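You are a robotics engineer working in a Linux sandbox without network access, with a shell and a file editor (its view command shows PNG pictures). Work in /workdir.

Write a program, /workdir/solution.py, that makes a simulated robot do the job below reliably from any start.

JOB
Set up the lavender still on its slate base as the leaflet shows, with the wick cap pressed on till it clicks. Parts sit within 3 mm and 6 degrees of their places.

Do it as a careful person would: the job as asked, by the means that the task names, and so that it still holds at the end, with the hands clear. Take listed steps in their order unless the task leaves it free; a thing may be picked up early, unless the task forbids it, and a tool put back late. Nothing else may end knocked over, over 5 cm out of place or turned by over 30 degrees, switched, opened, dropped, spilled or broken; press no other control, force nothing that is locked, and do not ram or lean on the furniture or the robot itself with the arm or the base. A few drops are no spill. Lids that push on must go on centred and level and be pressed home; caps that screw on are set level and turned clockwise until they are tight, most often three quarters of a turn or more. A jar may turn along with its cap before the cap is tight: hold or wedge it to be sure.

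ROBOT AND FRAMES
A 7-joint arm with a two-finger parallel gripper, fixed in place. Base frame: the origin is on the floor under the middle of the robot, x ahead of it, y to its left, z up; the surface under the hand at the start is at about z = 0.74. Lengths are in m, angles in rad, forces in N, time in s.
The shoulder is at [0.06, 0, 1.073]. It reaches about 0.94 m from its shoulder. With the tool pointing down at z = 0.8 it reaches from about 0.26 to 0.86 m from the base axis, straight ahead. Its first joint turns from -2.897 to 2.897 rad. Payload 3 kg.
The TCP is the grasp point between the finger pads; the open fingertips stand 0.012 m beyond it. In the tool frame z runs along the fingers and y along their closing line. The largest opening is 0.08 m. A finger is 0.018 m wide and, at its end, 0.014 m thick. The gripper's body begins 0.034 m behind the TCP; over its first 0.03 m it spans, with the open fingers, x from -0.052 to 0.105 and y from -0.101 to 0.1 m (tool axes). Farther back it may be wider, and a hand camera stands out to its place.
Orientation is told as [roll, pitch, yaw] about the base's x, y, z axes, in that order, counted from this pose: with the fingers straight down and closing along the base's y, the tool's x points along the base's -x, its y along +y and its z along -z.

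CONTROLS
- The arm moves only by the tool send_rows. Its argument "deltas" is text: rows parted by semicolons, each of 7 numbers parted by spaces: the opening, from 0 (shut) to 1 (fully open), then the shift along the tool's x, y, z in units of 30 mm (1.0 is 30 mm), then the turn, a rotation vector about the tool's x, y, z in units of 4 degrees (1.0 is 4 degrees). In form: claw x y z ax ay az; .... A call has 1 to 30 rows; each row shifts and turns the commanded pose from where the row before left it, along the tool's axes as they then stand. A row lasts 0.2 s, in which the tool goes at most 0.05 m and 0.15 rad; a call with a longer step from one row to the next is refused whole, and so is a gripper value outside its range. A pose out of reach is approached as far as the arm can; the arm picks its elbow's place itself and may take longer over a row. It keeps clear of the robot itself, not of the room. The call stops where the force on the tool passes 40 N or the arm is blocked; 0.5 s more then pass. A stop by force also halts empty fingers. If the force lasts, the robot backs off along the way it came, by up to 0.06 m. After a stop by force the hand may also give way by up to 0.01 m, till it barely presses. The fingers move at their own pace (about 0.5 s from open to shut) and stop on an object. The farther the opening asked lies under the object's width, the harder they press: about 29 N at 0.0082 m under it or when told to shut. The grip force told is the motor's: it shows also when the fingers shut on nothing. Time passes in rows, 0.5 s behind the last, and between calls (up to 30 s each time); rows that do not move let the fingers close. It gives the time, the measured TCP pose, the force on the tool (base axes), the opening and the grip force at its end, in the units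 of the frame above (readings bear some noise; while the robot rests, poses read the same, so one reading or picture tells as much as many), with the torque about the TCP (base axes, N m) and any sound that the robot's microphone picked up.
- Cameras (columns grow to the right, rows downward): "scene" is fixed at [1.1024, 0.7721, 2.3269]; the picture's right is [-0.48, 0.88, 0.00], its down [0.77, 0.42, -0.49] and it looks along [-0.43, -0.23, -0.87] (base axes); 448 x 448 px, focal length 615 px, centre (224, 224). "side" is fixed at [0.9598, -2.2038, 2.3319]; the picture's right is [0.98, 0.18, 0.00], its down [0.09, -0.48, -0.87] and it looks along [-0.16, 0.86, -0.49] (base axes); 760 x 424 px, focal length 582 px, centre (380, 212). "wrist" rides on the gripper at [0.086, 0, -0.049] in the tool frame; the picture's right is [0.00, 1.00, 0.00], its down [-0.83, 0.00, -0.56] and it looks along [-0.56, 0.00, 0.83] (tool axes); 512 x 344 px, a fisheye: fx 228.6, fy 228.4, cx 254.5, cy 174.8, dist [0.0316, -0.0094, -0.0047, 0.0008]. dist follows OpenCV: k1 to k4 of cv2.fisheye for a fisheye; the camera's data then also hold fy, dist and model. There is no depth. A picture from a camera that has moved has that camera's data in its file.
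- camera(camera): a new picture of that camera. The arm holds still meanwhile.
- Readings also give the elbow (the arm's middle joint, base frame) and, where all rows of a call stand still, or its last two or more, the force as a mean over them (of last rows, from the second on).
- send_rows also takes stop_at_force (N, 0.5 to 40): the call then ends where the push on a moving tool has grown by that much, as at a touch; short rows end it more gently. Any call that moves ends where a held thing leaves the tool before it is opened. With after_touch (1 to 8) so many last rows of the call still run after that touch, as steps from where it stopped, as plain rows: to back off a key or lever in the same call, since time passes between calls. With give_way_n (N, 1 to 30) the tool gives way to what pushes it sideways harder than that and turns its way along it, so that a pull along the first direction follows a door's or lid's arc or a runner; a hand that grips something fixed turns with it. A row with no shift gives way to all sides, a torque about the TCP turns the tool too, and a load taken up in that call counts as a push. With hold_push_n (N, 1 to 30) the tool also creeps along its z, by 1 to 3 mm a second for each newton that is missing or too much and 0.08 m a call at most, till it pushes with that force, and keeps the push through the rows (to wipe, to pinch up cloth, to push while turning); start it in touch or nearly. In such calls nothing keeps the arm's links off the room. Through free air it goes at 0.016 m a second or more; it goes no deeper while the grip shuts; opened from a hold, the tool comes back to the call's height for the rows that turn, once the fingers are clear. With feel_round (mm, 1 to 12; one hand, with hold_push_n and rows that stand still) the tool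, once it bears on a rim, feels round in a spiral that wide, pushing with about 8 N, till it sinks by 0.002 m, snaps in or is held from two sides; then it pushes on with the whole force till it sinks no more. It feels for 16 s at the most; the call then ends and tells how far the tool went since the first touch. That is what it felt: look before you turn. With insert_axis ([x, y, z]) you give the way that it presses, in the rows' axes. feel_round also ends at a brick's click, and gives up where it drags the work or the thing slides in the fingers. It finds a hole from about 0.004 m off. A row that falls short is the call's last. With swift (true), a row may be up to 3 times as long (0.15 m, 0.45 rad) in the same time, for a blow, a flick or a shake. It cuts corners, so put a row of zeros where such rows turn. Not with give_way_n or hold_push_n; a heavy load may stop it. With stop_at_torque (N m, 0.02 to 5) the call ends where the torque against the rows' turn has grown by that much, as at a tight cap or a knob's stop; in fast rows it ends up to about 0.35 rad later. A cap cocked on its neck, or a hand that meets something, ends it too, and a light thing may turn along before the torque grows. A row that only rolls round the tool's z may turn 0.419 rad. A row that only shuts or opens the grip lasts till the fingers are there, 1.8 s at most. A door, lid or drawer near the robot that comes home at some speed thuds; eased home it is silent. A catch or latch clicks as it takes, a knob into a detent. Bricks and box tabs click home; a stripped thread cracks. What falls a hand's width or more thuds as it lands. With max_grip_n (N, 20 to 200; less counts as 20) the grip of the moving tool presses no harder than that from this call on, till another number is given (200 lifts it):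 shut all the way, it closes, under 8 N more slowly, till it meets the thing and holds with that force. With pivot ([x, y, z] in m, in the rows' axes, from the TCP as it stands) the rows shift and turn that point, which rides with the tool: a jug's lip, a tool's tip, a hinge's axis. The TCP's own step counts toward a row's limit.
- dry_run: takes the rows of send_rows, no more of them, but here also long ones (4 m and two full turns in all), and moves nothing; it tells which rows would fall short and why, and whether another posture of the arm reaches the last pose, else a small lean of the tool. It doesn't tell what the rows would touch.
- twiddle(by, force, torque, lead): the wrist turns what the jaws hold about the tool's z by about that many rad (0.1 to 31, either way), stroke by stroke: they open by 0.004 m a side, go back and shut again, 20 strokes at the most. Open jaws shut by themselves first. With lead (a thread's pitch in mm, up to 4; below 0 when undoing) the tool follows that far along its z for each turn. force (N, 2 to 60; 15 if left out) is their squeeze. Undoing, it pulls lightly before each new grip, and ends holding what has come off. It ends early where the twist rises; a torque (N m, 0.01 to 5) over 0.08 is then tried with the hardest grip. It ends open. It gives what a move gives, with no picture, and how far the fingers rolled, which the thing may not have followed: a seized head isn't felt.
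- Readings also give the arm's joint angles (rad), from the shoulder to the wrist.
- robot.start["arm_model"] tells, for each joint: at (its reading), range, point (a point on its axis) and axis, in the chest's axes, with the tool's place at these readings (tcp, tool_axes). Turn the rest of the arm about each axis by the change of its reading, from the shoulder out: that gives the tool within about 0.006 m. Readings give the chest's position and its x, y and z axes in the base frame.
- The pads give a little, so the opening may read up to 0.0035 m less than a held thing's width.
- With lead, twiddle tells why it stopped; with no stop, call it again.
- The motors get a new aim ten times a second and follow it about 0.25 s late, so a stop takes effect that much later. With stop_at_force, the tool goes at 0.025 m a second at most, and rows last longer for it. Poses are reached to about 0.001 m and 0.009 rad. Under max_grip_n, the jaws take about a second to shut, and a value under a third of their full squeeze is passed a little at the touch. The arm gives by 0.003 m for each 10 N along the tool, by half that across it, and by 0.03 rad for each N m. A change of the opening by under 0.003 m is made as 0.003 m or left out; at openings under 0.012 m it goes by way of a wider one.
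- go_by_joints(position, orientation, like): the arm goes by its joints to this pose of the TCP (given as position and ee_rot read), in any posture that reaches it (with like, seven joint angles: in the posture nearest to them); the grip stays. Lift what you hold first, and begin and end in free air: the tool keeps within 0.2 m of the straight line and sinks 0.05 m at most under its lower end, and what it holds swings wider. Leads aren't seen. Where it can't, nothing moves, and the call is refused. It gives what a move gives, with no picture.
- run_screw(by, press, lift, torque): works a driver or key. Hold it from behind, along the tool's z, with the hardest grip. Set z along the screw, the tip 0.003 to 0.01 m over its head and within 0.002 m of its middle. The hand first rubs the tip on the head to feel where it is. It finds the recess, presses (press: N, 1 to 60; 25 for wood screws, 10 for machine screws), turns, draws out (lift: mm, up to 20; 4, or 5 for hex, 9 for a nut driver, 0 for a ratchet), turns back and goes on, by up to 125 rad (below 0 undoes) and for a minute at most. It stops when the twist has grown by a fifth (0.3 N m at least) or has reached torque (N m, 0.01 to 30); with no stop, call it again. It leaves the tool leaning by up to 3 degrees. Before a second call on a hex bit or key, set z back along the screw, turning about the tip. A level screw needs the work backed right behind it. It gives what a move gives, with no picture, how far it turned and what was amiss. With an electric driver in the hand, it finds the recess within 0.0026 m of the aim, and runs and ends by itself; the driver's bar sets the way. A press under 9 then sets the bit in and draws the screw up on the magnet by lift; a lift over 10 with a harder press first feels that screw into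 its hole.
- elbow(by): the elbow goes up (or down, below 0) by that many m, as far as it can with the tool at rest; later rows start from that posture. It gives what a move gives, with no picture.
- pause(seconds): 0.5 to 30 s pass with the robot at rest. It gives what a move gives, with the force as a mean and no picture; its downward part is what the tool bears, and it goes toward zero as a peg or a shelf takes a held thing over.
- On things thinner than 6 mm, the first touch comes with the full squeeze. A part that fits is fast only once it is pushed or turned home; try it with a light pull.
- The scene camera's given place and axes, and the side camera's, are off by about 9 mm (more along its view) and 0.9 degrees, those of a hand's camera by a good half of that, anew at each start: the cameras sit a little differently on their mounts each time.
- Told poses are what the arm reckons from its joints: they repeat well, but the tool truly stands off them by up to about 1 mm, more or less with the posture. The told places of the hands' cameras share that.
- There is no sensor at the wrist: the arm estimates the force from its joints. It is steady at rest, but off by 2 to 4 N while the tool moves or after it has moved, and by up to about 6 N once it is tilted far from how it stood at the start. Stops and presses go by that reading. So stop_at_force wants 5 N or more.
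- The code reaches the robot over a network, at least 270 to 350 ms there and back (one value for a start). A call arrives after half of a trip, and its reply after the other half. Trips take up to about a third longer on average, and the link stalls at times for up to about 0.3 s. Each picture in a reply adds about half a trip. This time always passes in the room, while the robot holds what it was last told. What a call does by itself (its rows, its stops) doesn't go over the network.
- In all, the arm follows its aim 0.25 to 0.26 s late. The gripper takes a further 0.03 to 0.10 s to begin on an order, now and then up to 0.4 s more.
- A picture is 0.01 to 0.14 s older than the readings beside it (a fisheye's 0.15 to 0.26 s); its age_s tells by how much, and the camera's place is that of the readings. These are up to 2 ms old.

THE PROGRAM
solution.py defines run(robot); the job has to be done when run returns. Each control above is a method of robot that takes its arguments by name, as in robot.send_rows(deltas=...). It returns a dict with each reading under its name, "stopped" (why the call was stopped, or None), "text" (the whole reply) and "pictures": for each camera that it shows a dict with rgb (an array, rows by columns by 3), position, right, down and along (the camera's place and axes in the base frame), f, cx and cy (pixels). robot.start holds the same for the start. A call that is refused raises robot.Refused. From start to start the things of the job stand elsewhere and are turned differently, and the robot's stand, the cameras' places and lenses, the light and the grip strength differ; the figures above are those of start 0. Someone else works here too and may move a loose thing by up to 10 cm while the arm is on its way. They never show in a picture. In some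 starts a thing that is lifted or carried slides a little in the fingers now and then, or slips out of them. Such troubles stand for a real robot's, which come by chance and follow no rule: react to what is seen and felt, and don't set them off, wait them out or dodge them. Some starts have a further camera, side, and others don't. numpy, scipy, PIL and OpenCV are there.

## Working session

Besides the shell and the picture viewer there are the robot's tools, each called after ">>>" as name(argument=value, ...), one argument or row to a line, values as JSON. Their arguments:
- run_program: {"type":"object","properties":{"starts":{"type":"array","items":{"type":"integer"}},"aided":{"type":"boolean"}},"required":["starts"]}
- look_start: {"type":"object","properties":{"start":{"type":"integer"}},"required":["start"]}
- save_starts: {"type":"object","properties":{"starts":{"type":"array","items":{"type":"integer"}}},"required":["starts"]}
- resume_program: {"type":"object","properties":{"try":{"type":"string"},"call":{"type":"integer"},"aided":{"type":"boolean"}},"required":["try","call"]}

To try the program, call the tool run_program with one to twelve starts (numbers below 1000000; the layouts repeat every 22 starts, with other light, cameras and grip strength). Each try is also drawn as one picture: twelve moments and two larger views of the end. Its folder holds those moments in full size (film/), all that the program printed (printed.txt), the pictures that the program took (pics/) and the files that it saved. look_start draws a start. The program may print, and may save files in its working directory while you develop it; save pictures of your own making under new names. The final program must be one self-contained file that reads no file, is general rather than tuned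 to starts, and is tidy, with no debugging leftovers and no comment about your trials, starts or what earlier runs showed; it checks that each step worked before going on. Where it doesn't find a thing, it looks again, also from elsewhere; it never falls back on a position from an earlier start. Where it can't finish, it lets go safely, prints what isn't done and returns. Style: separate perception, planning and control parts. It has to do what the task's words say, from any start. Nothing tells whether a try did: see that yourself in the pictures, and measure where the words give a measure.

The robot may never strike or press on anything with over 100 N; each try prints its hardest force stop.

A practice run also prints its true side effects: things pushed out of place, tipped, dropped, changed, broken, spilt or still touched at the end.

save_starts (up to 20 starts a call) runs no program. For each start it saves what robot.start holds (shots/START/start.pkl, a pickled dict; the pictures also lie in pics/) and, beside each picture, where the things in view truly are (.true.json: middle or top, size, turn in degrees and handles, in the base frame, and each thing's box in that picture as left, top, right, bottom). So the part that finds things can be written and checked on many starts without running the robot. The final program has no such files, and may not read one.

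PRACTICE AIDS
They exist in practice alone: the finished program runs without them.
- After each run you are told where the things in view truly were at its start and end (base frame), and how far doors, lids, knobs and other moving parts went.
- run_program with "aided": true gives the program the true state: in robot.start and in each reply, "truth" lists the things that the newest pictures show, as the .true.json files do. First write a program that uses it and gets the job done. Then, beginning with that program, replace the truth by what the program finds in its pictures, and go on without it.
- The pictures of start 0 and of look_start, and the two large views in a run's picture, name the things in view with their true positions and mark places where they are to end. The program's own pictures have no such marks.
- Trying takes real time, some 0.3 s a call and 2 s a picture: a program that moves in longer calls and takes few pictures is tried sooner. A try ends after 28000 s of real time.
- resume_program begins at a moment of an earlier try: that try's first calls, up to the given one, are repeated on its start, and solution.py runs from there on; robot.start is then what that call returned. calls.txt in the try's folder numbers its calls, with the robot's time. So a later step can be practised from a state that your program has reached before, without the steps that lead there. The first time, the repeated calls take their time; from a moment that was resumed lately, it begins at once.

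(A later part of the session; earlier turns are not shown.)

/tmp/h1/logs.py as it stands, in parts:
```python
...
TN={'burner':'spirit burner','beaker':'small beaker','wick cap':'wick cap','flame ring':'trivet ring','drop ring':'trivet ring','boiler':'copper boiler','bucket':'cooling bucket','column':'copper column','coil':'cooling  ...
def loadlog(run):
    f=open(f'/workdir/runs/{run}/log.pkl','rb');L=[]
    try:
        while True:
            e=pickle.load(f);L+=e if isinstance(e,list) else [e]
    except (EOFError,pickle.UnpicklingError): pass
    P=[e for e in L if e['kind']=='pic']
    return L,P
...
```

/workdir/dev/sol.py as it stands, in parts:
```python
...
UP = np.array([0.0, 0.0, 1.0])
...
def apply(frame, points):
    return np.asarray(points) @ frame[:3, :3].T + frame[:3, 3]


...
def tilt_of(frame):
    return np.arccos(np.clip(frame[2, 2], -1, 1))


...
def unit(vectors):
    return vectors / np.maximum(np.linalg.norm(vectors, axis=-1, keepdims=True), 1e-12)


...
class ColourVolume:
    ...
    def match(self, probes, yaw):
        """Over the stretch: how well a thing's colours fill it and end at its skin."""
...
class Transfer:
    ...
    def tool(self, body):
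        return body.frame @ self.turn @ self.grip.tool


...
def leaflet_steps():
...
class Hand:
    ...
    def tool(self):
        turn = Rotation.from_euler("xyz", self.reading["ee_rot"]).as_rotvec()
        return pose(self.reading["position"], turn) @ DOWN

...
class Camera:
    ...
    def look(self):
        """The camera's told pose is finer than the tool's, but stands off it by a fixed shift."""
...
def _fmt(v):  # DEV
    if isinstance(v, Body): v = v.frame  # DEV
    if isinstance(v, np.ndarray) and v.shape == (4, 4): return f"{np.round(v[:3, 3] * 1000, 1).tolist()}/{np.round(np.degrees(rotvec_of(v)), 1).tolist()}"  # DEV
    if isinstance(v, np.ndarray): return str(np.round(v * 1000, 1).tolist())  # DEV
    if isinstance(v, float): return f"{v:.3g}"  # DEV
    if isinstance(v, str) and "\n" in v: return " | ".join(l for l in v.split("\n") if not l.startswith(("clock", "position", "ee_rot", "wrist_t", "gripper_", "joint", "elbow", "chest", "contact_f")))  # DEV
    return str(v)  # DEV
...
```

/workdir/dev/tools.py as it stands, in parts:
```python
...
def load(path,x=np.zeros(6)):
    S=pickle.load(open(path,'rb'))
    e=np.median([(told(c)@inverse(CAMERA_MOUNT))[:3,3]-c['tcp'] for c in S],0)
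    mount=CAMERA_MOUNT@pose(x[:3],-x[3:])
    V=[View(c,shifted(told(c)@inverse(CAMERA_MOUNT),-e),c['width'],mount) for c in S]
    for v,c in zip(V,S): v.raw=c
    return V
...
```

View /workdir/view/m.png

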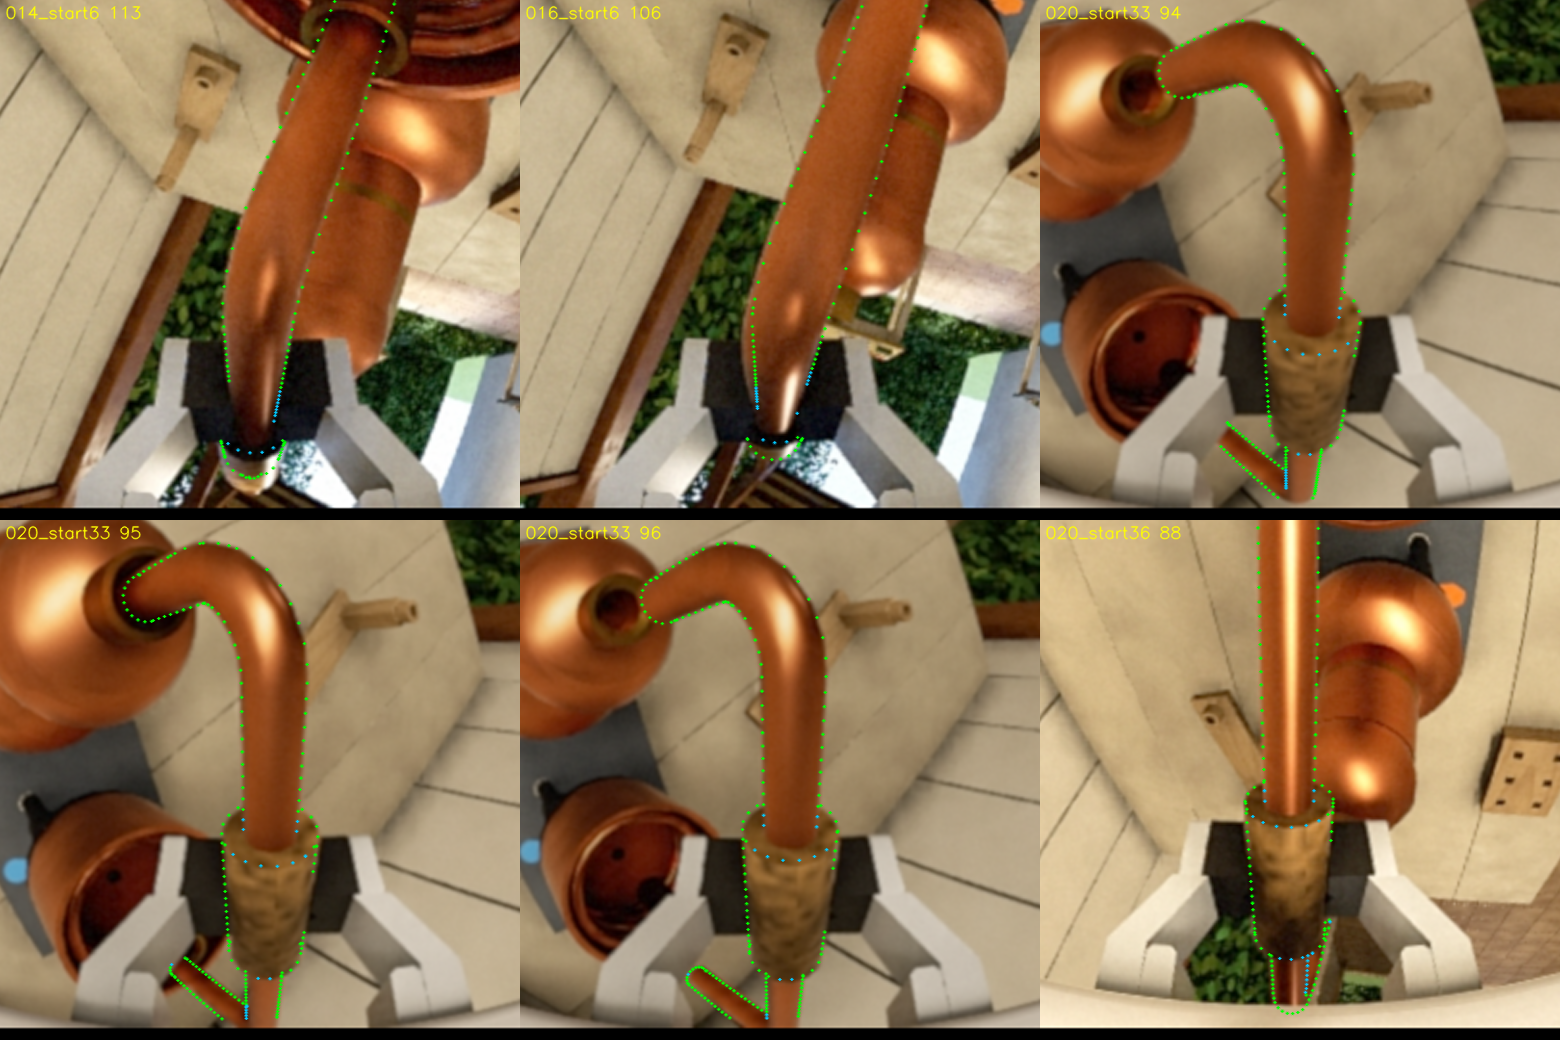

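```bash
cd /workdir/dev; cat > s14.py <<'EOF'
import re,glob
for f in sorted(glob.glob('/workdir/runs/0[12]*/log.txt')):
    run=f.split('/')[-2]
    if int(run[:3])<12 or run=='017_start15': continue
    cur=None;out=[]
    for l in open(f):
        m=re.match(r'(sunk|pushed|felt) \[(.*?)\] (proud=([-\d.e]+)|touched)',l)
        if not m or m[2]=='wick cap': continue
        val=float(m[4]) if m[4] else 99
        if m[1]=='sunk':
            if abs(val)>1.8 or (cur and cur[0]==m[2]):
                if not(cur and cur[0]==m[2]): cur=[m[2]];out.append(cur)
                cur.append(f's{val:.1f}')
            else: cur=None
        elif cur: cur.append(f'{m[1][0]}{val:.1f}')
    for c in out: print(run,' '.join(c))
EOF
python s14.py; echo; python s12.py cartridge | cut -c1-175
```

```text
012_start0 burner s99.0
012_start0 beaker s99.0
012_start0 leg 1 s99.0
012_start0 leg 2 s99.0
012_start0 leg 3 s99.0
012_start0 leg 4 s99.0
012_start0 leg 5 s99.0
012_start0 leg 6 s99.0
012_start0 flame ring s99.0
012_start0 drop ring s99.0
012_start0 boiler s99.0
012_start0 bucket s99.0
012_start0 column s99.0
012_start0 coil s99.0
012_start0 head s99.0
012_start0 pipe s99.0
012_start10 burner s99.0
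012_start10 beaker s99.0
012_start10 leg 1 s99.0
012_start10 leg 2 s99.0
012_start10 leg 3 s99.0
012_start10 leg 4 s99.0
012_start10 leg 5 s99.0
012_start10 leg 6 s99.0
012_start10 flame ring s99.0 p6.2 s99.0 p6.2 f6.0 s99.0 s99.0 p4.6 s99.0 p10.0 f9.7 s99.0 p9.5 f9.4 s99.0
012_start10 drop ring s99.0
012_start10 boiler s99.0
012_start10 bucket s99.0
012_start10 column s99.0
012_start10 coil s99.0
012_start10 head s99.0
012_start10 pipe s99.0
012_start11 burner s99.0
012_start11 beaker s99.0
012_start11 leg 1 s99.0
012_start11 leg 2 s99.0
012_start11 leg 3 s99.0
012_start11 leg 4 s99.0
012_start11 leg 5 s99.0
012_start11 leg 6 s99.0
012_start11 flame ring s99.0
012_start11 drop ring s99.0 p1.6
012_start11 boiler s99.0
012_start11 bucket s99.0
012_start11 column s99.0
012_start11 coil s99.0
012_start11 head s99.0
012_start3 burner s99.0
012_start3 beaker s99.0
012_start3 leg 1 s99.0
012_start3 leg 2 s99.0
012_start3 leg 3 s99.0
012_start3 leg 4 s99.0 p3.1 s99.0 p3.0 f1.6
012_start3 leg 5 s99.0
012_start3 leg 6 s99.0
012_start3 flame ring s99.0
012_start3 drop ring s99.0
012_start3 boiler s99.0
012_start3 bucket s99.0
012_start3 column s99.0
012_start3 coil s99.0
012_start3 head s99.0
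012_start3 pipe s99.0 p16.2 s99.0 p16.7 f8.4 s99.0 p16.2 f9.1
012_start3 head s99.0
012_start3 coil s99.0
012_start5 burner s99.0
012_start5 beaker s99.0
012_start6 burner s99.0
012_start6 beaker s99.0
012_start6 leg 1 s99.0
012_start6 leg 2 s99.0
012_start6 leg 3 s99.0
012_start6 leg 4 s99.0
012_start6 leg 5 s99.0
012_start6 leg 6 s99.0
012_start6 flame ring s99.0
012_start6 drop ring s99.0
012_start6 boiler s99.0
012_start6 bucket s99.0
012_start6 column s99.0
012_start6 coil s99.0
012_start6 head s99.0 s99.0 s99.0
014_start13 flame ring s-2.1
014_start2 beaker s-2.2 s-0.5 s-2.3 s0.7 s0.2
014_start6 leg 5 s2.8 p2.7
014_start6 pipe s3.2 p2.5
016_start2 leg 2 s10.8 p10.5 s-0.3
016_start2 leg 3 s9.4 p0.3
017_start7 leg 6 s10.8 p10.8 s11.0 p11.0 f0.2
017_start8 leg 4 s10.7 p10.4 s-0.5
017_start8 head s2.4
017_start9 leg 1 s10.8 p10.8 s0.3
017_start9 leg 5 s9.3 p-0.3
019_start22 beaker s2.5 p2.3 s2.5 p2.4 f2.6 s2.4 p2.4 f2.1 s2.1 p2.0 s-0.0
019_start22 leg 2 s10.0 p0.1
019_start24 leg 4 s3.3 p3.3
019_start24 flame ring s6.1 p0.8
019_start27 flame ring s3.4 p4.8 s0.6
020_start30 leg 1 s9.5 p9.5 s0.5
020_start30 boiler s4.5
020_start31 leg 3 s3.1 p3.0
020_start33 flame ring s10.2 p5.9 s0.5
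020_start33 pipe s11.5 p5.8 s12.5 p9.4 f-11.3

14:13  131 lean  0 roll  -0 kept0.67 m0.67 most 0.3 [0.1, 0.3, 0.3]/[-0.0, 0.1, -0.0]      | d[ 0.2  0.  -1. ] y0.0 t0.2 | d[-0.1  0.  -1.2] y0.0 t0.3 true t0
14:6   103 lean  8 roll  -0 kept0.61 m0.61 most 0.4 [-0.0, 0.0, 0.4]/[-0.1, -0.0, -0.0]    | d[-0.2  0.7 -0.5] y0.0 t0.3 | d[-0.3  0.7 -0.9] y0.0 t0.3 true t0
14:8   110 lean  8 roll   0 kept0.53 m0.53 most 0.5 [0.2, 0.2, -0.4]/[0.2, -0.1, 0.1]      | d[-0.3  0.6 -0.6] y0.0 t0.2 | d[-0.5  0.7 -0.2] y0.0 t0.2 true t0
14:9   102 lean  0 roll   0 kept0.62 m0.62 most 0.4 [0.4, 0.2, -0.4]/[-0.0, 0.0, -0.0]     | d[ 0.2  0.3 -0.5] y0.0 t0.4 | d[-0.1 -0.  -0.1] y0.0 t0.4 true t0
16:15  112 lean  8 roll  -0 kept0.60 m0.63 most 2.3 [-2.1, 0.1, 1.0]/[0.0, -0.3, -0.0]     | d[ 0.3  0.6 -1.2] y0.0 t0.3 | d[ 1.7  2.4 -1.9] y0.0 t0.4 true t0
16:6    98 lean  8 roll   0 kept0.46 m0.60 most 2.7 [-0.5, -0.3, 2.5]/[-0.2, -0.2, -0.1]   | d[0.5 0.2 2.2] y0.0 t0.2 | d[ 0.8  0.2 -0.4] y0.0 t0.4 true t0
17:2    97 lean  0 roll  -0 kept0.26 m0.62 most 6.9 [-1.2, 0.3, 6.6]/[-0.2, -0.8, -0.0]    | d[-1.1  0.4  5.2] y0.0 t0.5 | d[-0.5  1.6 -1.4] y0.0 t0.8 true t0
17:6    90 lean  8 roll   0 kept0.59 m0.59 most 0.2 [0.0, 0.2, -0.1]/[0.1, 0.0, 0.0]       | d[ 0.3  0.3 -0.2] y0.0 t0.2 | d[ 0.1  0.3 -0.1] y0.0 t0.2 true t0
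17:8    97 lean  8 roll  -0 kept0.61 m0.61 most 0.6 [0.1, 0.6, -0.0]/[0.1, -0.0, 0.0]      | d[ 0.3 -0.  -0.3] y0.0 t0.3 | d[-0.2  0.3 -0.3] y0.0 t0.3 true t0
17:9   111 lean  0 roll  -0 kept0.63 m0.64 most 0.2 [-0.1, 0.2, -0.1]/[0.1, 0.0, 0.0]      | d[ 0.4  0.7 -1.1] y0.0 t0.4 | d[ 0.4  0.9 -1. ] y0.0 t0.5 true t1
19:22  149 lean  0 roll  -0 kept0.63 m0.63 most 0.5 [0.2, -0.3, -0.4]/[-0.2, -0.2, -0.0]   | d[ 2.1  0.5 -1.4] y0.0 t0.3 | d[ 2.2  0.2 -1. ] y0.0 t0.4 true t1
19:23   79 lean  9 roll  -0 kept0.69 m0.70 most 0.3 [-0.3, -0.0, 0.2]/[0.0, -0.1, 0.0]     | d[ 0.4  0.2 -1. ] y0.0 t0.4 | d[ 0.6  0.3 -1.3] y0.0 t0.3 true t0
19:24   96 lean  0 roll   0 kept0.54 m0.66 most 1.4 [0.0, 0.1, 1.4]/[-0.0, -0.1, -0.0]     | d[-0.5 -0.6  0.6] y0.0 t0.2 | d[-0.7 -0.6 -0.8] y0.0 t0.3 true t0
19:25   79 lean  0 roll   0 kept0.59 m0.59 most 0.4 [0.4, 0.1, 0.1]/[0.0, -0.0, -0.0]      | d[ 0.7  1.2 -0.7] y0.0 t0.3 | d[ 0.4  1.  -0.8] y0.0 t0.3 true t0
19:26   79 lean  8 roll  -0 kept0.67 m0.67 most 0.1 [-0.0, -0.1, -0.1]/[0.1, 0.1, 0.0]     | d[-0.4  0.2 -1.4] y0.0 t0.4 | d[-0.4  0.2 -1.3] y0.0 t0.5 true t1
19:27   87 lean  0 roll  -0 kept0.65 m0.65 most 0.3 [-0.0, 0.3, -0.1]/[0.0, 0.1, -0.0]     | d[ 0.6 -0.  -0.4] y0.0 t0.4 | d[ 0.4  0.2 -0.3] y0.0 t0.5 true t0
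19:28   86 lean  8 roll  -0 kept0.70 m0.70 most 0.2 [0.1, 0.2, -0.1]/[-0.0, -0.2, -0.0]    | d[ 1.5  0.5 -1.2] y0.0 t0.0 | d[ 1.4  0.6 -1.1] y0.0 t0.2 true t0
19:29   79 lean  8 roll   0 kept0.67 m0.68 most 0.9 [-0.7, 0.2, 0.4]/[-0.0, -0.4, -0.0]    | d[-0.2  0.9 -0.8] y0.0 t0.1 | d[ 0.3  1.5 -1.3] y0.0 t0.4 true t0
20:30  131 lean  8 roll   0 kept0.50 m0.63 most 5.1 [-0.7, -0.1, 3.7]/[0.0, -3.8, 0.0]     | d[ 0.2 -0.8  1.8] y0.0 t0.0 | d[ 1.3 -0.6 -1.9] y0.0 t3.8 true t1
20:31   91 lean  0 roll  -0 kept0.66 m0.66 most 0.4 [0.1, 0.2, -0.4]/[-0.1, 0.1, -0.0]     | d[ 0.4  1.6 -0.8] y0.0 t0.1 | d[ 0.2  1.5 -0.4] y0.0 t0.1 true t0
20:32   87 lean 16 roll  -0 kept0.67 m0.67 most 0.3 [-0.3, -0.2, 0.0]/[0.1, 0.1, -0.1]     | d[-0.6 -0.2 -0.7] y0.0 t0.3 | d[-0.3 -0.1 -0.6] y0.0 t0.3 true t1
20:33   86 lean  0 roll   0 kept0.63 m0.63 most 0.3 [0.1, 0.3, -0.1]/[0.1, 0.2, -0.0]      | d[ 0.7 -0.  -1.3] y0.0 t0.2 | d[ 0.3  0.2 -1.2] y0.0 t0.3 true t0
20:34   88 lean  9 roll   0 kept0.69 m0.71 most 0.6 [-0.4, -0.2, 0.2]/[-0.1, -0.2, -0.1]   | d[ 0.9  0.7 -1.2] y0.0 t0.3 | d[ 1.3  0.9 -1.5] y0.0 t0.1 true t0
20:35   87 lean  0 roll  -0 kept0.63 m0.63 most 0.3 [0.3, 0.2, -0.1]/[0.1, 0.0, 0.0]       | d[ 0.9  0.  -0.2] y0.0 t0.2 | d[ 0.6 -0.1 -0.2] y0.0 t0.2 true t0
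20:36   79 lean  8 roll   0 kept0.64 m0.64 most 0.4 [-0.4, 0.3, -0.0]/[-0.1, -0.0, -0.1]   | d[-0.1 -0.3 -1.1] y0.0 t0.5 | d[-0.   0.2 -1.1] y0.0 t0.5 true t1
20:37   79 lean  9 roll  -0 kept0.66 m0.66 most 0.1 [0.1, 0.1, -0.0]/[-0.0, 0.0, 0.0]      | d[ 0.5  0.2 -1.2] y0.0 t0.4 | d[ 0.4  0.2 -1.2] y0.0 t0.3 true t0
```

```bash
cd /workdir/dev; cat > s15.py <<'EOF'
from logs import *
import os
steps={s.name:s for s in leaflet_steps()};keep=[]
for run in sorted(os.listdir('/workdir/runs')):
    if not os.path.exists(f'/workdir/runs/{run}/log.pkl') or int(run[:3])<14: continue
    L,P=loadlog(run)
    if not P[-1].get('truth'): continue
    n=-1;first=False;scene=None;to=None
    for e in L:
        if e['kind']=='pic': last=e;n+=1
        if e['kind']=='state': scene=e
        if e['kind']=='look': look=e
        if e['kind']=='shut': first=True;took=last
        if e['kind']=='load' and look.get('to') in steps:
            keep.append(dict(run=run,n=n,first=first,name=look['to'],pic=dict(last,truth=None),truth=last['truth'],note=e,mount=P[-1]['mount'],table=P[-1]['table'],scene=scene,took=dict(took) if first else None));first=False
pickle.dump(keep,open('/tmp/loads2.pkl','wb'));print(len(keep))
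EOF
python s15.py; ls -la /tmp/loads2.pkl; cat > s16.py <<'EOF'
from logs import *
rows=pickle.load(open('/tmp/loads2.pkl','rb'));steps={s.name:s for s in leaflet_steps()}
def true_of(r,truth,tool,held):
    shape=steps[r['name']].shape;want=apply(tool@held,(shape.low+shape.high)/2)
    t=[x for x in truth or [] if x['name']==TN[r['name']] and np.linalg.norm(want-x['centre'])<0.03]
    return (np.array(t[0]['centre'])-want,t[0]) if t else (None,None)
for r in rows:
    if not r['first']: continue
    e=r['note'];tool=r['pic']['tool'];d,t=true_of(r,r['truth'],tool,e['held'])
    if d is None: continue
    ax=unit(tool[:3,0]*[1,1,0]);d=np.array([d@ax,d@np.cross(UP,ax),d[2]])*1000
    if e['most']>1.6 or abs(d[2])>2 or t['tilt']>2:
        s=e['slid'];print(f"{r['run'][1:].replace('_start',':'):6s}{r['n']:4d} {r['name']:10s} lean{np.degrees(np.arccos(-tool[2,2])):3.0f} true d{np.round(d,1)} tilt{t['tilt']} (held tilt {np.degrees(tilt_of(tool@e['held'])):.0f}) | fit {sol._fmt(s)} kept{e['kept']:.2f} m{e['merit']:.2f}")
EOF
python s16.py
```

```text
666
-rw-r--r-- 1 agent agent 676558065 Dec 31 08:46 /tmp/loads2.pkl
14:2    18 burner     lean  8 true d[ 1.5  0.7 -2.3] tilt0 (held tilt 0) | fit [-0.4, 0.3, 0.2]/[0.1, -0.3, 0.0] kept0.69 m0.69
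14:2    69 leg 1      lean  0 true d[ 1.1  0.7 -2.1] tilt0 (held tilt 0) | fit [-0.0, 0.6, 0.0]/[0.1, 0.1, -0.0] kept0.60 m0.60
14:2   143 leg 3      lean  0 true d[ 1.2  0.  -2.3] tilt0 (held tilt 0) | fit [-0.0, 0.2, 0.0]/[0.2, 0.2, 0.0] kept0.79 m0.79
14:6    18 burner     lean  0 true d[ 1.4  0.2 -2.3] tilt0 (held tilt 0) | fit [0.0, 0.2, -0.1]/[-0.0, 0.1, 0.0] kept0.64 m0.64
14:6    49 leg 4      lean  0 true d[ 0.7 -0.2 -4.1] tilt0 (held tilt 0) | fit [-0.2, 0.3, 1.7]/[0.1, 0.1, -0.0] kept0.66 m0.68
14:6    53 leg 5      lean  1 true d[ 0.  -0.1 -4.9] tilt1 (held tilt 0) | fit [0.3, 0.4, 0.8]/[0.4, 0.1, 0.0] kept0.58 m0.58
14:6    82 drop ring  lean  0 true d[-5.4  0.4 -2.2] tilt0 (held tilt 0) | fit [0.6, -0.0, -0.4]/[0.1, -0.1, -0.3] kept0.74 m0.74
14:6    86 boiler     lean  0 true d[ 0.2 -0.1 -2.3] tilt0 (held tilt 0) | fit [0.0, 0.0, 0.3]/[-0.1, 0.3, -0.0] kept0.64 m0.64
14:6    99 coil       lean  0 true d[-1.3 -0.4 -1.3] tilt0 (held tilt 0) | fit [-2.4, 0.3, -0.6]/[0.0, 0.1, -0.1] kept0.53 m0.58
14:6   108 head       lean  0 true d[ 0.7 -0.9 -2.6] tilt0 (held tilt 0) | fit [0.6, 0.1, -0.5]/[0.0, 0.2, 0.0] kept0.67 m0.67
14:7    22 beaker     lean  8 true d[-0.3 -0.6  0.2] tilt0 (held tilt 0) | fit [-3.3, -0.2, 1.2]/[0.1, 0.2, 0.1] kept0.74 m0.78
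14:8    90 bucket     lean  0 true d[ 1.8  1.1 -0.3] tilt0 (held tilt 0) | fit [1.7, 0.1, -0.6]/[0.2, -0.0, 0.2] kept0.82 m0.82
14:8   120 head       lean 24 true d[2.2 0.6 0.1] tilt2 (held tilt 0) | fit [1.4, 0.2, -1.4]/[0.1, 0.4, -0.2] kept0.66 m0.66
14:9    70 drop ring  lean  8 true d[ 3.8 -4.2  0.2] tilt0 (held tilt 0) | fit [0.3, 0.3, -0.9]/[0.2, -0.0, 1.4] kept0.63 m0.63
14:9   106 head       lean  0 true d[-0.5 -0.4 -2.4] tilt0 (held tilt 0) | fit [0.1, -0.0, 1.6]/[-0.1, 0.2, -0.0] kept0.68 m0.72
16:13   78 drop ring  lean  0 true d[-0.9 -0.1 -4.4] tilt1 (held tilt 0) | fit [0.4, -0.1, 3.9]/[-0.8, 0.0, -0.1] kept0.23 m0.74
16:14   52 burner     lean  8 true d[ 0.8 -0.2 -4.1] tilt0 (held tilt 0) | fit [-0.5, 0.0, 3.4]/[0.1, -0.2, 0.0] kept0.26 m0.68
16:14   56 beaker     lean  0 true d[-0.5  0.2 -0.9] tilt0 (held tilt 0) | fit [-1.7, 0.1, -0.4]/[-0.0, -0.5, -0.0] kept0.76 m0.80
16:15  112 cartridge  lean  8 true d[-0.6  0.5  1.4] tilt0 (held tilt 0) | fit [-2.1, 0.1, 1.0]/[0.0, -0.3, -0.0] kept0.60 m0.63
16:2    18 burner     lean  8 true d[ 1.4  0.6 -2.5] tilt0 (held tilt 0) | fit [-0.2, 0.3, 0.3]/[0.0, -0.5, 0.0] kept0.72 m0.72
16:2    28 beaker     lean  0 true d[-0.3  1.1 -2.6] tilt0 (held tilt 0) | fit [-1.4, 0.2, 0.1]/[0.1, -0.7, 0.0] kept0.77 m0.79
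16:2    58 leg 2      lean 50 true d[-1.  -0.1 -1.9] tilt179 (held tilt 0) | fit [-0.1, 0.6, 0.2]/[-0.1, -0.1, 0.2] kept0.87 m0.87
16:6    18 burner     lean  0 true d[ 1.3  0.1 -2.1] tilt0 (held tilt 0) | fit [-0.7, -0.0, -0.1]/[-0.0, -0.3, -0.0] kept0.65 m0.67
16:6    35 beaker     lean  0 true d[ 0.7 -0.7 -1.6] tilt0 (held tilt 0) | fit [-0.6, -0.2, -0.9]/[-0.3, -3.7, -0.1] kept0.55 m0.72
16:6    43 leg 1      lean  0 true d[ 0.7 -0.1 -3.1] tilt0 (held tilt 0) | fit [0.1, -0.2, 0.0]/[-0.2, 0.0, 0.0] kept0.77 m0.77
16:6    47 leg 2      lean  0 true d[ 0.4  0.  -2.3] tilt0 (held tilt 0) | fit [-0.4, 0.1, 1.1]/[0.1, -0.1, 0.0] kept0.43 m0.44
16:6    51 leg 3      lean  0 true d[ 1.  -1.2 -2.7] tilt0 (held tilt 0) | fit [-0.1, 0.2, -0.4]/[0.1, 0.2, -0.0] kept0.49 m0.49
16:6    55 leg 4      lean  0 true d[ 1.5 -0.4 -3. ] tilt0 (held tilt 0) | fit [0.1, -0.5, -0.3]/[-0.2, 0.2, 0.0] kept0.69 m0.69
16:6    59 leg 5      lean  0 true d[ 0.3  0.7 -2.7] tilt1 (held tilt 0) | fit [0.0, -0.3, -0.1]/[0.1, 0.2, 0.0] kept0.59 m0.59
16:6    63 leg 6      lean  0 true d[ 1.  -0.1 -2.2] tilt0 (held tilt 0) | fit [-0.1, -0.1, -0.3]/[-0.2, 0.1, -0.0] kept0.52 m0.52
16:6    73 flame ring lean  0 true d[ 0.4 -0.2 -2.9] tilt0 (held tilt 0) | fit [0.3, -0.1, -0.8]/[0.0, -0.1, 0.3] kept0.71 m0.71
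16:6    77 drop ring  lean  0 true d[-5.8  0.3 -2.3] tilt0 (held tilt 0) | fit [0.4, -0.3, -0.7]/[-0.1, -0.2, -0.5] kept0.75 m0.75
16:6    81 boiler     lean  0 true d[ 0.2  0.  -2.8] tilt0 (held tilt 0) | fit [0.4, 0.0, 0.1]/[-0.0, 0.2, 0.0] kept0.62 m0.62
16:6    85 bucket     lean  0 true d[-0.5  0.8 -3.1] tilt0 (held tilt 0) | fit [-0.3, -0.8, -0.3]/[-0.2, -0.0, 0.2] kept0.76 m0.76
16:6    89 column     lean  0 true d[ 0.8  0.1 -2.7] tilt0 (held tilt 0) | fit [0.4, -0.3, -0.5]/[-0.1, -0.7, 0.0] kept0.70 m0.70
16:6    94 coil       lean  0 true d[ 0.7 -0.5 -2.4] tilt0 (held tilt 0) | fit [0.0, 0.0, -0.3]/[-0.0, 0.2, -0.3] kept0.71 m0.71
16:6    98 cartridge  lean  8 true d[ 1.   0.1 -4.7] tilt0 (held tilt 0) | fit [-0.5, -0.3, 2.5]/[-0.2, -0.2, -0.1] kept0.46 m0.60
16:6   102 head       lean  0 true d[ 1.7  0.1 -2.8] tilt0 (held tilt 0) | fit [0.9, -0.4, -0.6]/[-0.1, 0.1, 0.0] kept0.68 m0.68
16:6   106 pipe       lean 39 true d[ 0.9  1.5 -3.2] tilt4 (held tilt 0) | fit [1.1, -0.4, -0.4]/[-0.5, 0.2, 0.4] kept0.56 m0.56
16:8    95 beaker     lean 60 true d[-0.3  0.3  2.5] tilt179 (held tilt 0) | fit [-0.4, 0.4, 0.8]/[0.1, -4.0, 0.4] kept0.68 m0.70
16:9    67 flame ring lean  1 true d[ 0.6  0.1 -6.7] tilt2 (held tilt 0) | fit [-1.9, -0.3, 5.1]/[-1.4, -0.6, 2.9] kept0.21 m0.69
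16:9    71 drop ring  lean 16 true d[-1.9  3.9 -1.2] tilt0 (held tilt 0) | fit [0.6, -0.1, 0.0]/[-1.1, -0.2, 2.7] kept0.39 m0.73
17:13   58 drop ring  lean  1 true d[-0.7  0.2 -5.7] tilt1 (held tilt 1) | fit [1.5, 0.0, 4.2]/[-0.9, -0.1, -1.4] kept0.25 m0.72
17:15   18 burner     lean 16 true d[0.6 0.4 2.5] tilt0 (held tilt 0) | fit [-0.2, 0.2, -0.5]/[-0.0, -0.3, -0.1] kept0.67 m0.67
17:15  114 leg 1      lean 16 true d[0.7 0.1 2.3] tilt0 (held tilt 0) | fit [-0.5, 0.4, -0.1]/[0.2, -0.1, 0.2] kept0.59 m0.59
17:15  118 leg 2      lean 24 true d[ 1.  -0.1  2. ] tilt1 (held tilt 1) | fit [-0.2, 0.4, -0.1]/[-0.1, 0.2, -0.2] kept0.58 m0.58
17:15  178 leg 6      lean 35 true d[2.5 0.9 0.3] tilt6 (held tilt 0) | fit [-0.3, 0.3, 0.3]/[0.0, 0.1, -0.1] kept0.74 m0.74
17:2    52 leg 4      lean 75 true d[ 1.7 -0.4 -1.2] tilt180 (held tilt 0) | fit [0.3, 0.1, 0.4]/[0.0, -0.1, 0.2] kept0.75 m0.75
17:2    64 leg 5      lean  0 true d[-0.1  0.1 -2.2] tilt0 (held tilt 0) | fit [-0.0, 0.6, 0.1]/[0.0, 0.1, -0.0] kept0.69 m0.69
17:2    68 leg 6      lean  0 true d[ 1.2 -0.  -3.7] tilt0 (held tilt 0) | fit [0.6, 0.2, 1.0]/[0.2, 0.4, 0.0] kept0.76 m0.76
17:2    76 drop ring  lean  1 true d[ 1.2  0.6 -2.2] tilt0 (held tilt 0) | fit [0.6, 0.3, -0.6]/[-0.0, -0.1, -0.2] kept0.76 m0.76
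17:2    80 boiler     lean  0 true d[ 0.4  1.1 -2.2] tilt0 (held tilt 0) | fit [-0.0, 0.2, 0.4]/[-0.0, 0.4, -0.0] kept0.73 m0.73
17:2    84 bucket     lean  0 true d[ 1.7  0.3 -3. ] tilt0 (held tilt 0) | fit [1.6, 0.9, 0.7]/[-0.0, -0.3, -0.3] kept0.87 m0.87
17:2    97 cartridge  lean  0 true d[ 0.1  1.2 -6.9] tilt0 (held tilt 1) | fit [-1.2, 0.3, 6.6]/[-0.2, -0.8, -0.0] kept0.26 m0.62
17:6    95 head       lean  0 true d[ 0.7 -0.4 -2.4] tilt0 (held tilt 0) | fit [0.3, 0.2, -0.3]/[-0.0, 0.0, -0.0] kept0.68 m0.68
17:8    76 drop ring  lean  0 true d[-3.1  6.2 -3.3] tilt1 (held tilt 0) | fit [1.1, 0.2, 1.7]/[-0.4, -0.2, -1.1] kept0.34 m0.72
17:8   102 head       lean  8 true d[ 0.6  0.7 -4.3] tilt1 (held tilt 0) | fit [4.0, 0.4, 3.0]/[-0.2, -4.0, -0.2] kept0.45 m0.67
17:9    90 drop ring  lean 16 true d[-3.4  4.2 -0.2] tilt0 (held tilt 0) | fit [0.1, -0.1, 0.3]/[-0.4, -0.1, 1.1] kept0.76 m0.76
19:22   35 beaker     lean  8 true d[-0.  -2.6 -0.6] tilt0 (held tilt 0) | fit [0.3, -0.1, -1.9]/[0.3, -2.7, 0.2] kept0.79 m0.80
19:22   83 flame ring lean  0 true d[-0.5 -2.3 -0.4] tilt0 (held tilt 0) | fit [0.8, -0.2, -0.7]/[-0.2, 0.2, 1.6] kept0.73 m0.73
19:22  128 drop ring  lean  0 true d[-5.1 -1.6 -0.4] tilt0 (held tilt 1) | fit [0.3, -0.3, -0.8]/[-0.3, 0.1, 0.7] kept0.76 m0.76
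19:23   18 burner     lean  0 true d[ 0.8 -0.5 -0.6] tilt0 (held tilt 0) | fit [-1.6, 0.2, 0.6]/[-0.0, -0.2, 0.0] kept0.63 m0.66
19:24   22 beaker     lean  0 true d[ 0.   0.3 -1.7] tilt0 (held tilt 0) | fit [-1.6, 0.2, -0.2]/[0.1, -0.3, 0.0] kept0.71 m0.75
19:24   26 wick cap   lean  1 true d[ 0.   0.9 -2. ] tilt0 (held tilt 0) | fit [-0.3, 0.1, -0.3]/[0.0, -0.1, -0.0] kept0.75 m0.75
19:24   42 leg 4      lean  0 true d[  0.6   0.9 -27.4] tilt0 (held tilt 0) | fit [-0.3, -0.1, 22.9]/[-0.2, 0.1, 0.0] kept0.51 m0.63
19:25   54 flame ring lean  0 true d[-0.6 -0.5 -1.4] tilt0 (held tilt 0) | fit [0.3, 0.3, -0.7]/[0.1, -0.1, -1.3] kept0.75 m0.75
19:25   58 drop ring  lean  1 true d[-3.8  3.4 -8.7] tilt2 (held tilt 0) | fit [-4.7, -0.4, 5.7]/[-1.8, -0.3, 6.2] kept0.26 m0.70
19:25   66 bucket     lean  0 true d[ 1.  -0.3 -0.9] tilt0 (held tilt 0) | fit [1.9, -0.0, -0.3]/[-0.1, 0.1, -0.0] kept0.83 m0.83
19:25   75 coil       lean  0 true d[-2.3  0.3 -0.7] tilt0 (held tilt 0) | fit [-1.4, 0.5, -0.5]/[0.1, 0.2, -0.7] kept0.64 m0.64
19:26   18 burner     lean  0 true d[ 0.3  0.7 -0.5] tilt0 (held tilt 0) | fit [-1.9, -0.1, 0.3]/[-0.0, -0.3, -0.0] kept0.67 m0.68
19:27   92 head       lean  0 true d[0.6 0.2 0.6] tilt1 (held tilt 0) | fit [0.6, 0.2, -1.5]/[-0.5, 0.0, -0.0] kept0.65 m0.66
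20:30  131 cartridge  lean  8 true d[ 0.3 -0.7 -2.3] tilt1 (held tilt 0) | fit [-0.7, -0.1, 3.7]/[0.0, -3.8, 0.0] kept0.50 m0.63
20:31   22 beaker     lean  0 true d[0.3 0.1 1.9] tilt0 (held tilt 0) | fit [-1.4, -0.0, -1.1]/[0.2, -0.5, 0.0] kept0.52 m0.65
20:31   37 leg 1      lean  0 true d[  0.1   0.5 -19.4] tilt0 (held tilt 0) | fit [0.2, -0.0, 21.5]/[-0.2, 0.2, 0.0] kept0.41 m0.65
20:31   45 leg 3      lean  0 true d[  0.9   0.2 -21.4] tilt1 (held tilt 1) | fit [-0.7, 0.1, 19.6]/[-0.1, -0.0, 0.0] kept0.46 m0.52
20:31   70 drop ring  lean 16 true d[-3.2  4.  -0.3] tilt1 (held tilt 0) | fit [0.0, -0.1, 0.3]/[-0.7, -0.1, 1.4] kept0.76 m0.76
20:35   66 bucket     lean  0 true d[ 2.1  0.8 -1.3] tilt0 (held tilt 0) | fit [1.6, -0.2, -0.6]/[0.2, -0.1, 0.1] kept0.83 m0.83
20:35   75 coil       lean  0 true d[ 0.5 -0.7 -0.9] tilt0 (held tilt 0) | fit [0.2, 0.2, -0.4]/[0.1, 0.2, 12.1] kept0.73 m0.73
20:35   83 coil       lean  0 true d[0.8 0.1 0.8] tilt1 (held tilt 0) | fit [0.0, 0.2, -1.9]/[0.3, -0.3, 0.6] kept0.53 m0.65
20:37   58 drop ring  lean  0 true d[-6.5  0.   0. ] tilt0 (held tilt 0) | fit [0.3, -0.1, -0.8]/[-0.1, 0.0, -1.3] kept0.73 m0.73
20:37   75 coil       lean  0 true d[ 0.4 -0.6  0.4] tilt0 (held tilt 0) | fit [-0.3, 0.6, -0.4]/[0.3, 0.2, 1.6] kept0.73 m0.73
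```

```bash
cd /workdir/dev; wc -l src/*; cat build.sh; ls; ls ../runs | tail -5
```

```text
   125 src/a_base.py
   300 src/b1_shapes.py
    84 src/b2_parts.py
   154 src/c1_see.py
    26 src/c2_cal.py
   258 src/c3_find.py
   395 src/c4_scene.py
   303 src/d1_plan.py
   152 src/d2_parts.py
   128 src/d3_choice.py
   179 src/e1_hand.py
   444 src/f1_job.py
    43 src/g_dev.py
  2591 total
cd /workdir; cat $(ls dev/src/*.py | LC_ALL=C sort) > dev/sol.py
build.sh
cal0.py
cal1.py
e1.py
e2.py
e3.py
e4.py
ed.py
ed1.py
ed2.py
ed3.py
ed4.py
ed5.py
ed6.py
ed7.py
ed8.py
f1.py
f10.py
f11.py
f2.py
f3.py
f4.py
f5.py
f6.py
f7.py
f8.py
f9.py
g1.py
g2.py
geo.py
h1.py
h2.py
h3.py
h4.py
h5.py
h6.py
i1.py
i2.py
i3.py
i4.py
i5.py
i6.py
i7.py
i8.py
i9.py
j1.py
j2.py
j3.py
j4.py
k1.py
k2.py
k3.py
k4.py
k5.py
k6.py
k7.py
k8.py
k9.py
leaf.py
lg.sh
lg2.sh
logs.py
m1.py
m2.py
m3.py
m4.py
mont.py
mot.py
mounts007.pkl
n1.py
n2.py
n3.py
n4.py
n5.py
n6.py
n6b.py
n7.py
n8.py
n9.py
p2.py
par.sh
prof.py
q1.py
q2.py
q3.py
q4.py
q5.py
q6.py
q7.py
q8.py
q9.py
r1.py
r2.py
r3.py
r4.py
r5.py
r6.py
r7.py
r8.py
s1.py
s10.py
s11.py
s12.py
s13.py
s14.py
s15.py
s16.py
s2.py
s3.py
s4.py
s5.py
s6.py
s7.py
s8.py
s9.py
score.py
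slides.py
sol.py
solution_v3_standalone.py
src
src_v1
src_v2
src_v3
src_v4
src_v5
src_v6
st.py
t1.py
tools.py
x0.npy
x1.py
x2.py
x3.py
x4.py
x5.py
020_start33
020_start34
020_start35
020_start36
020_start37
```

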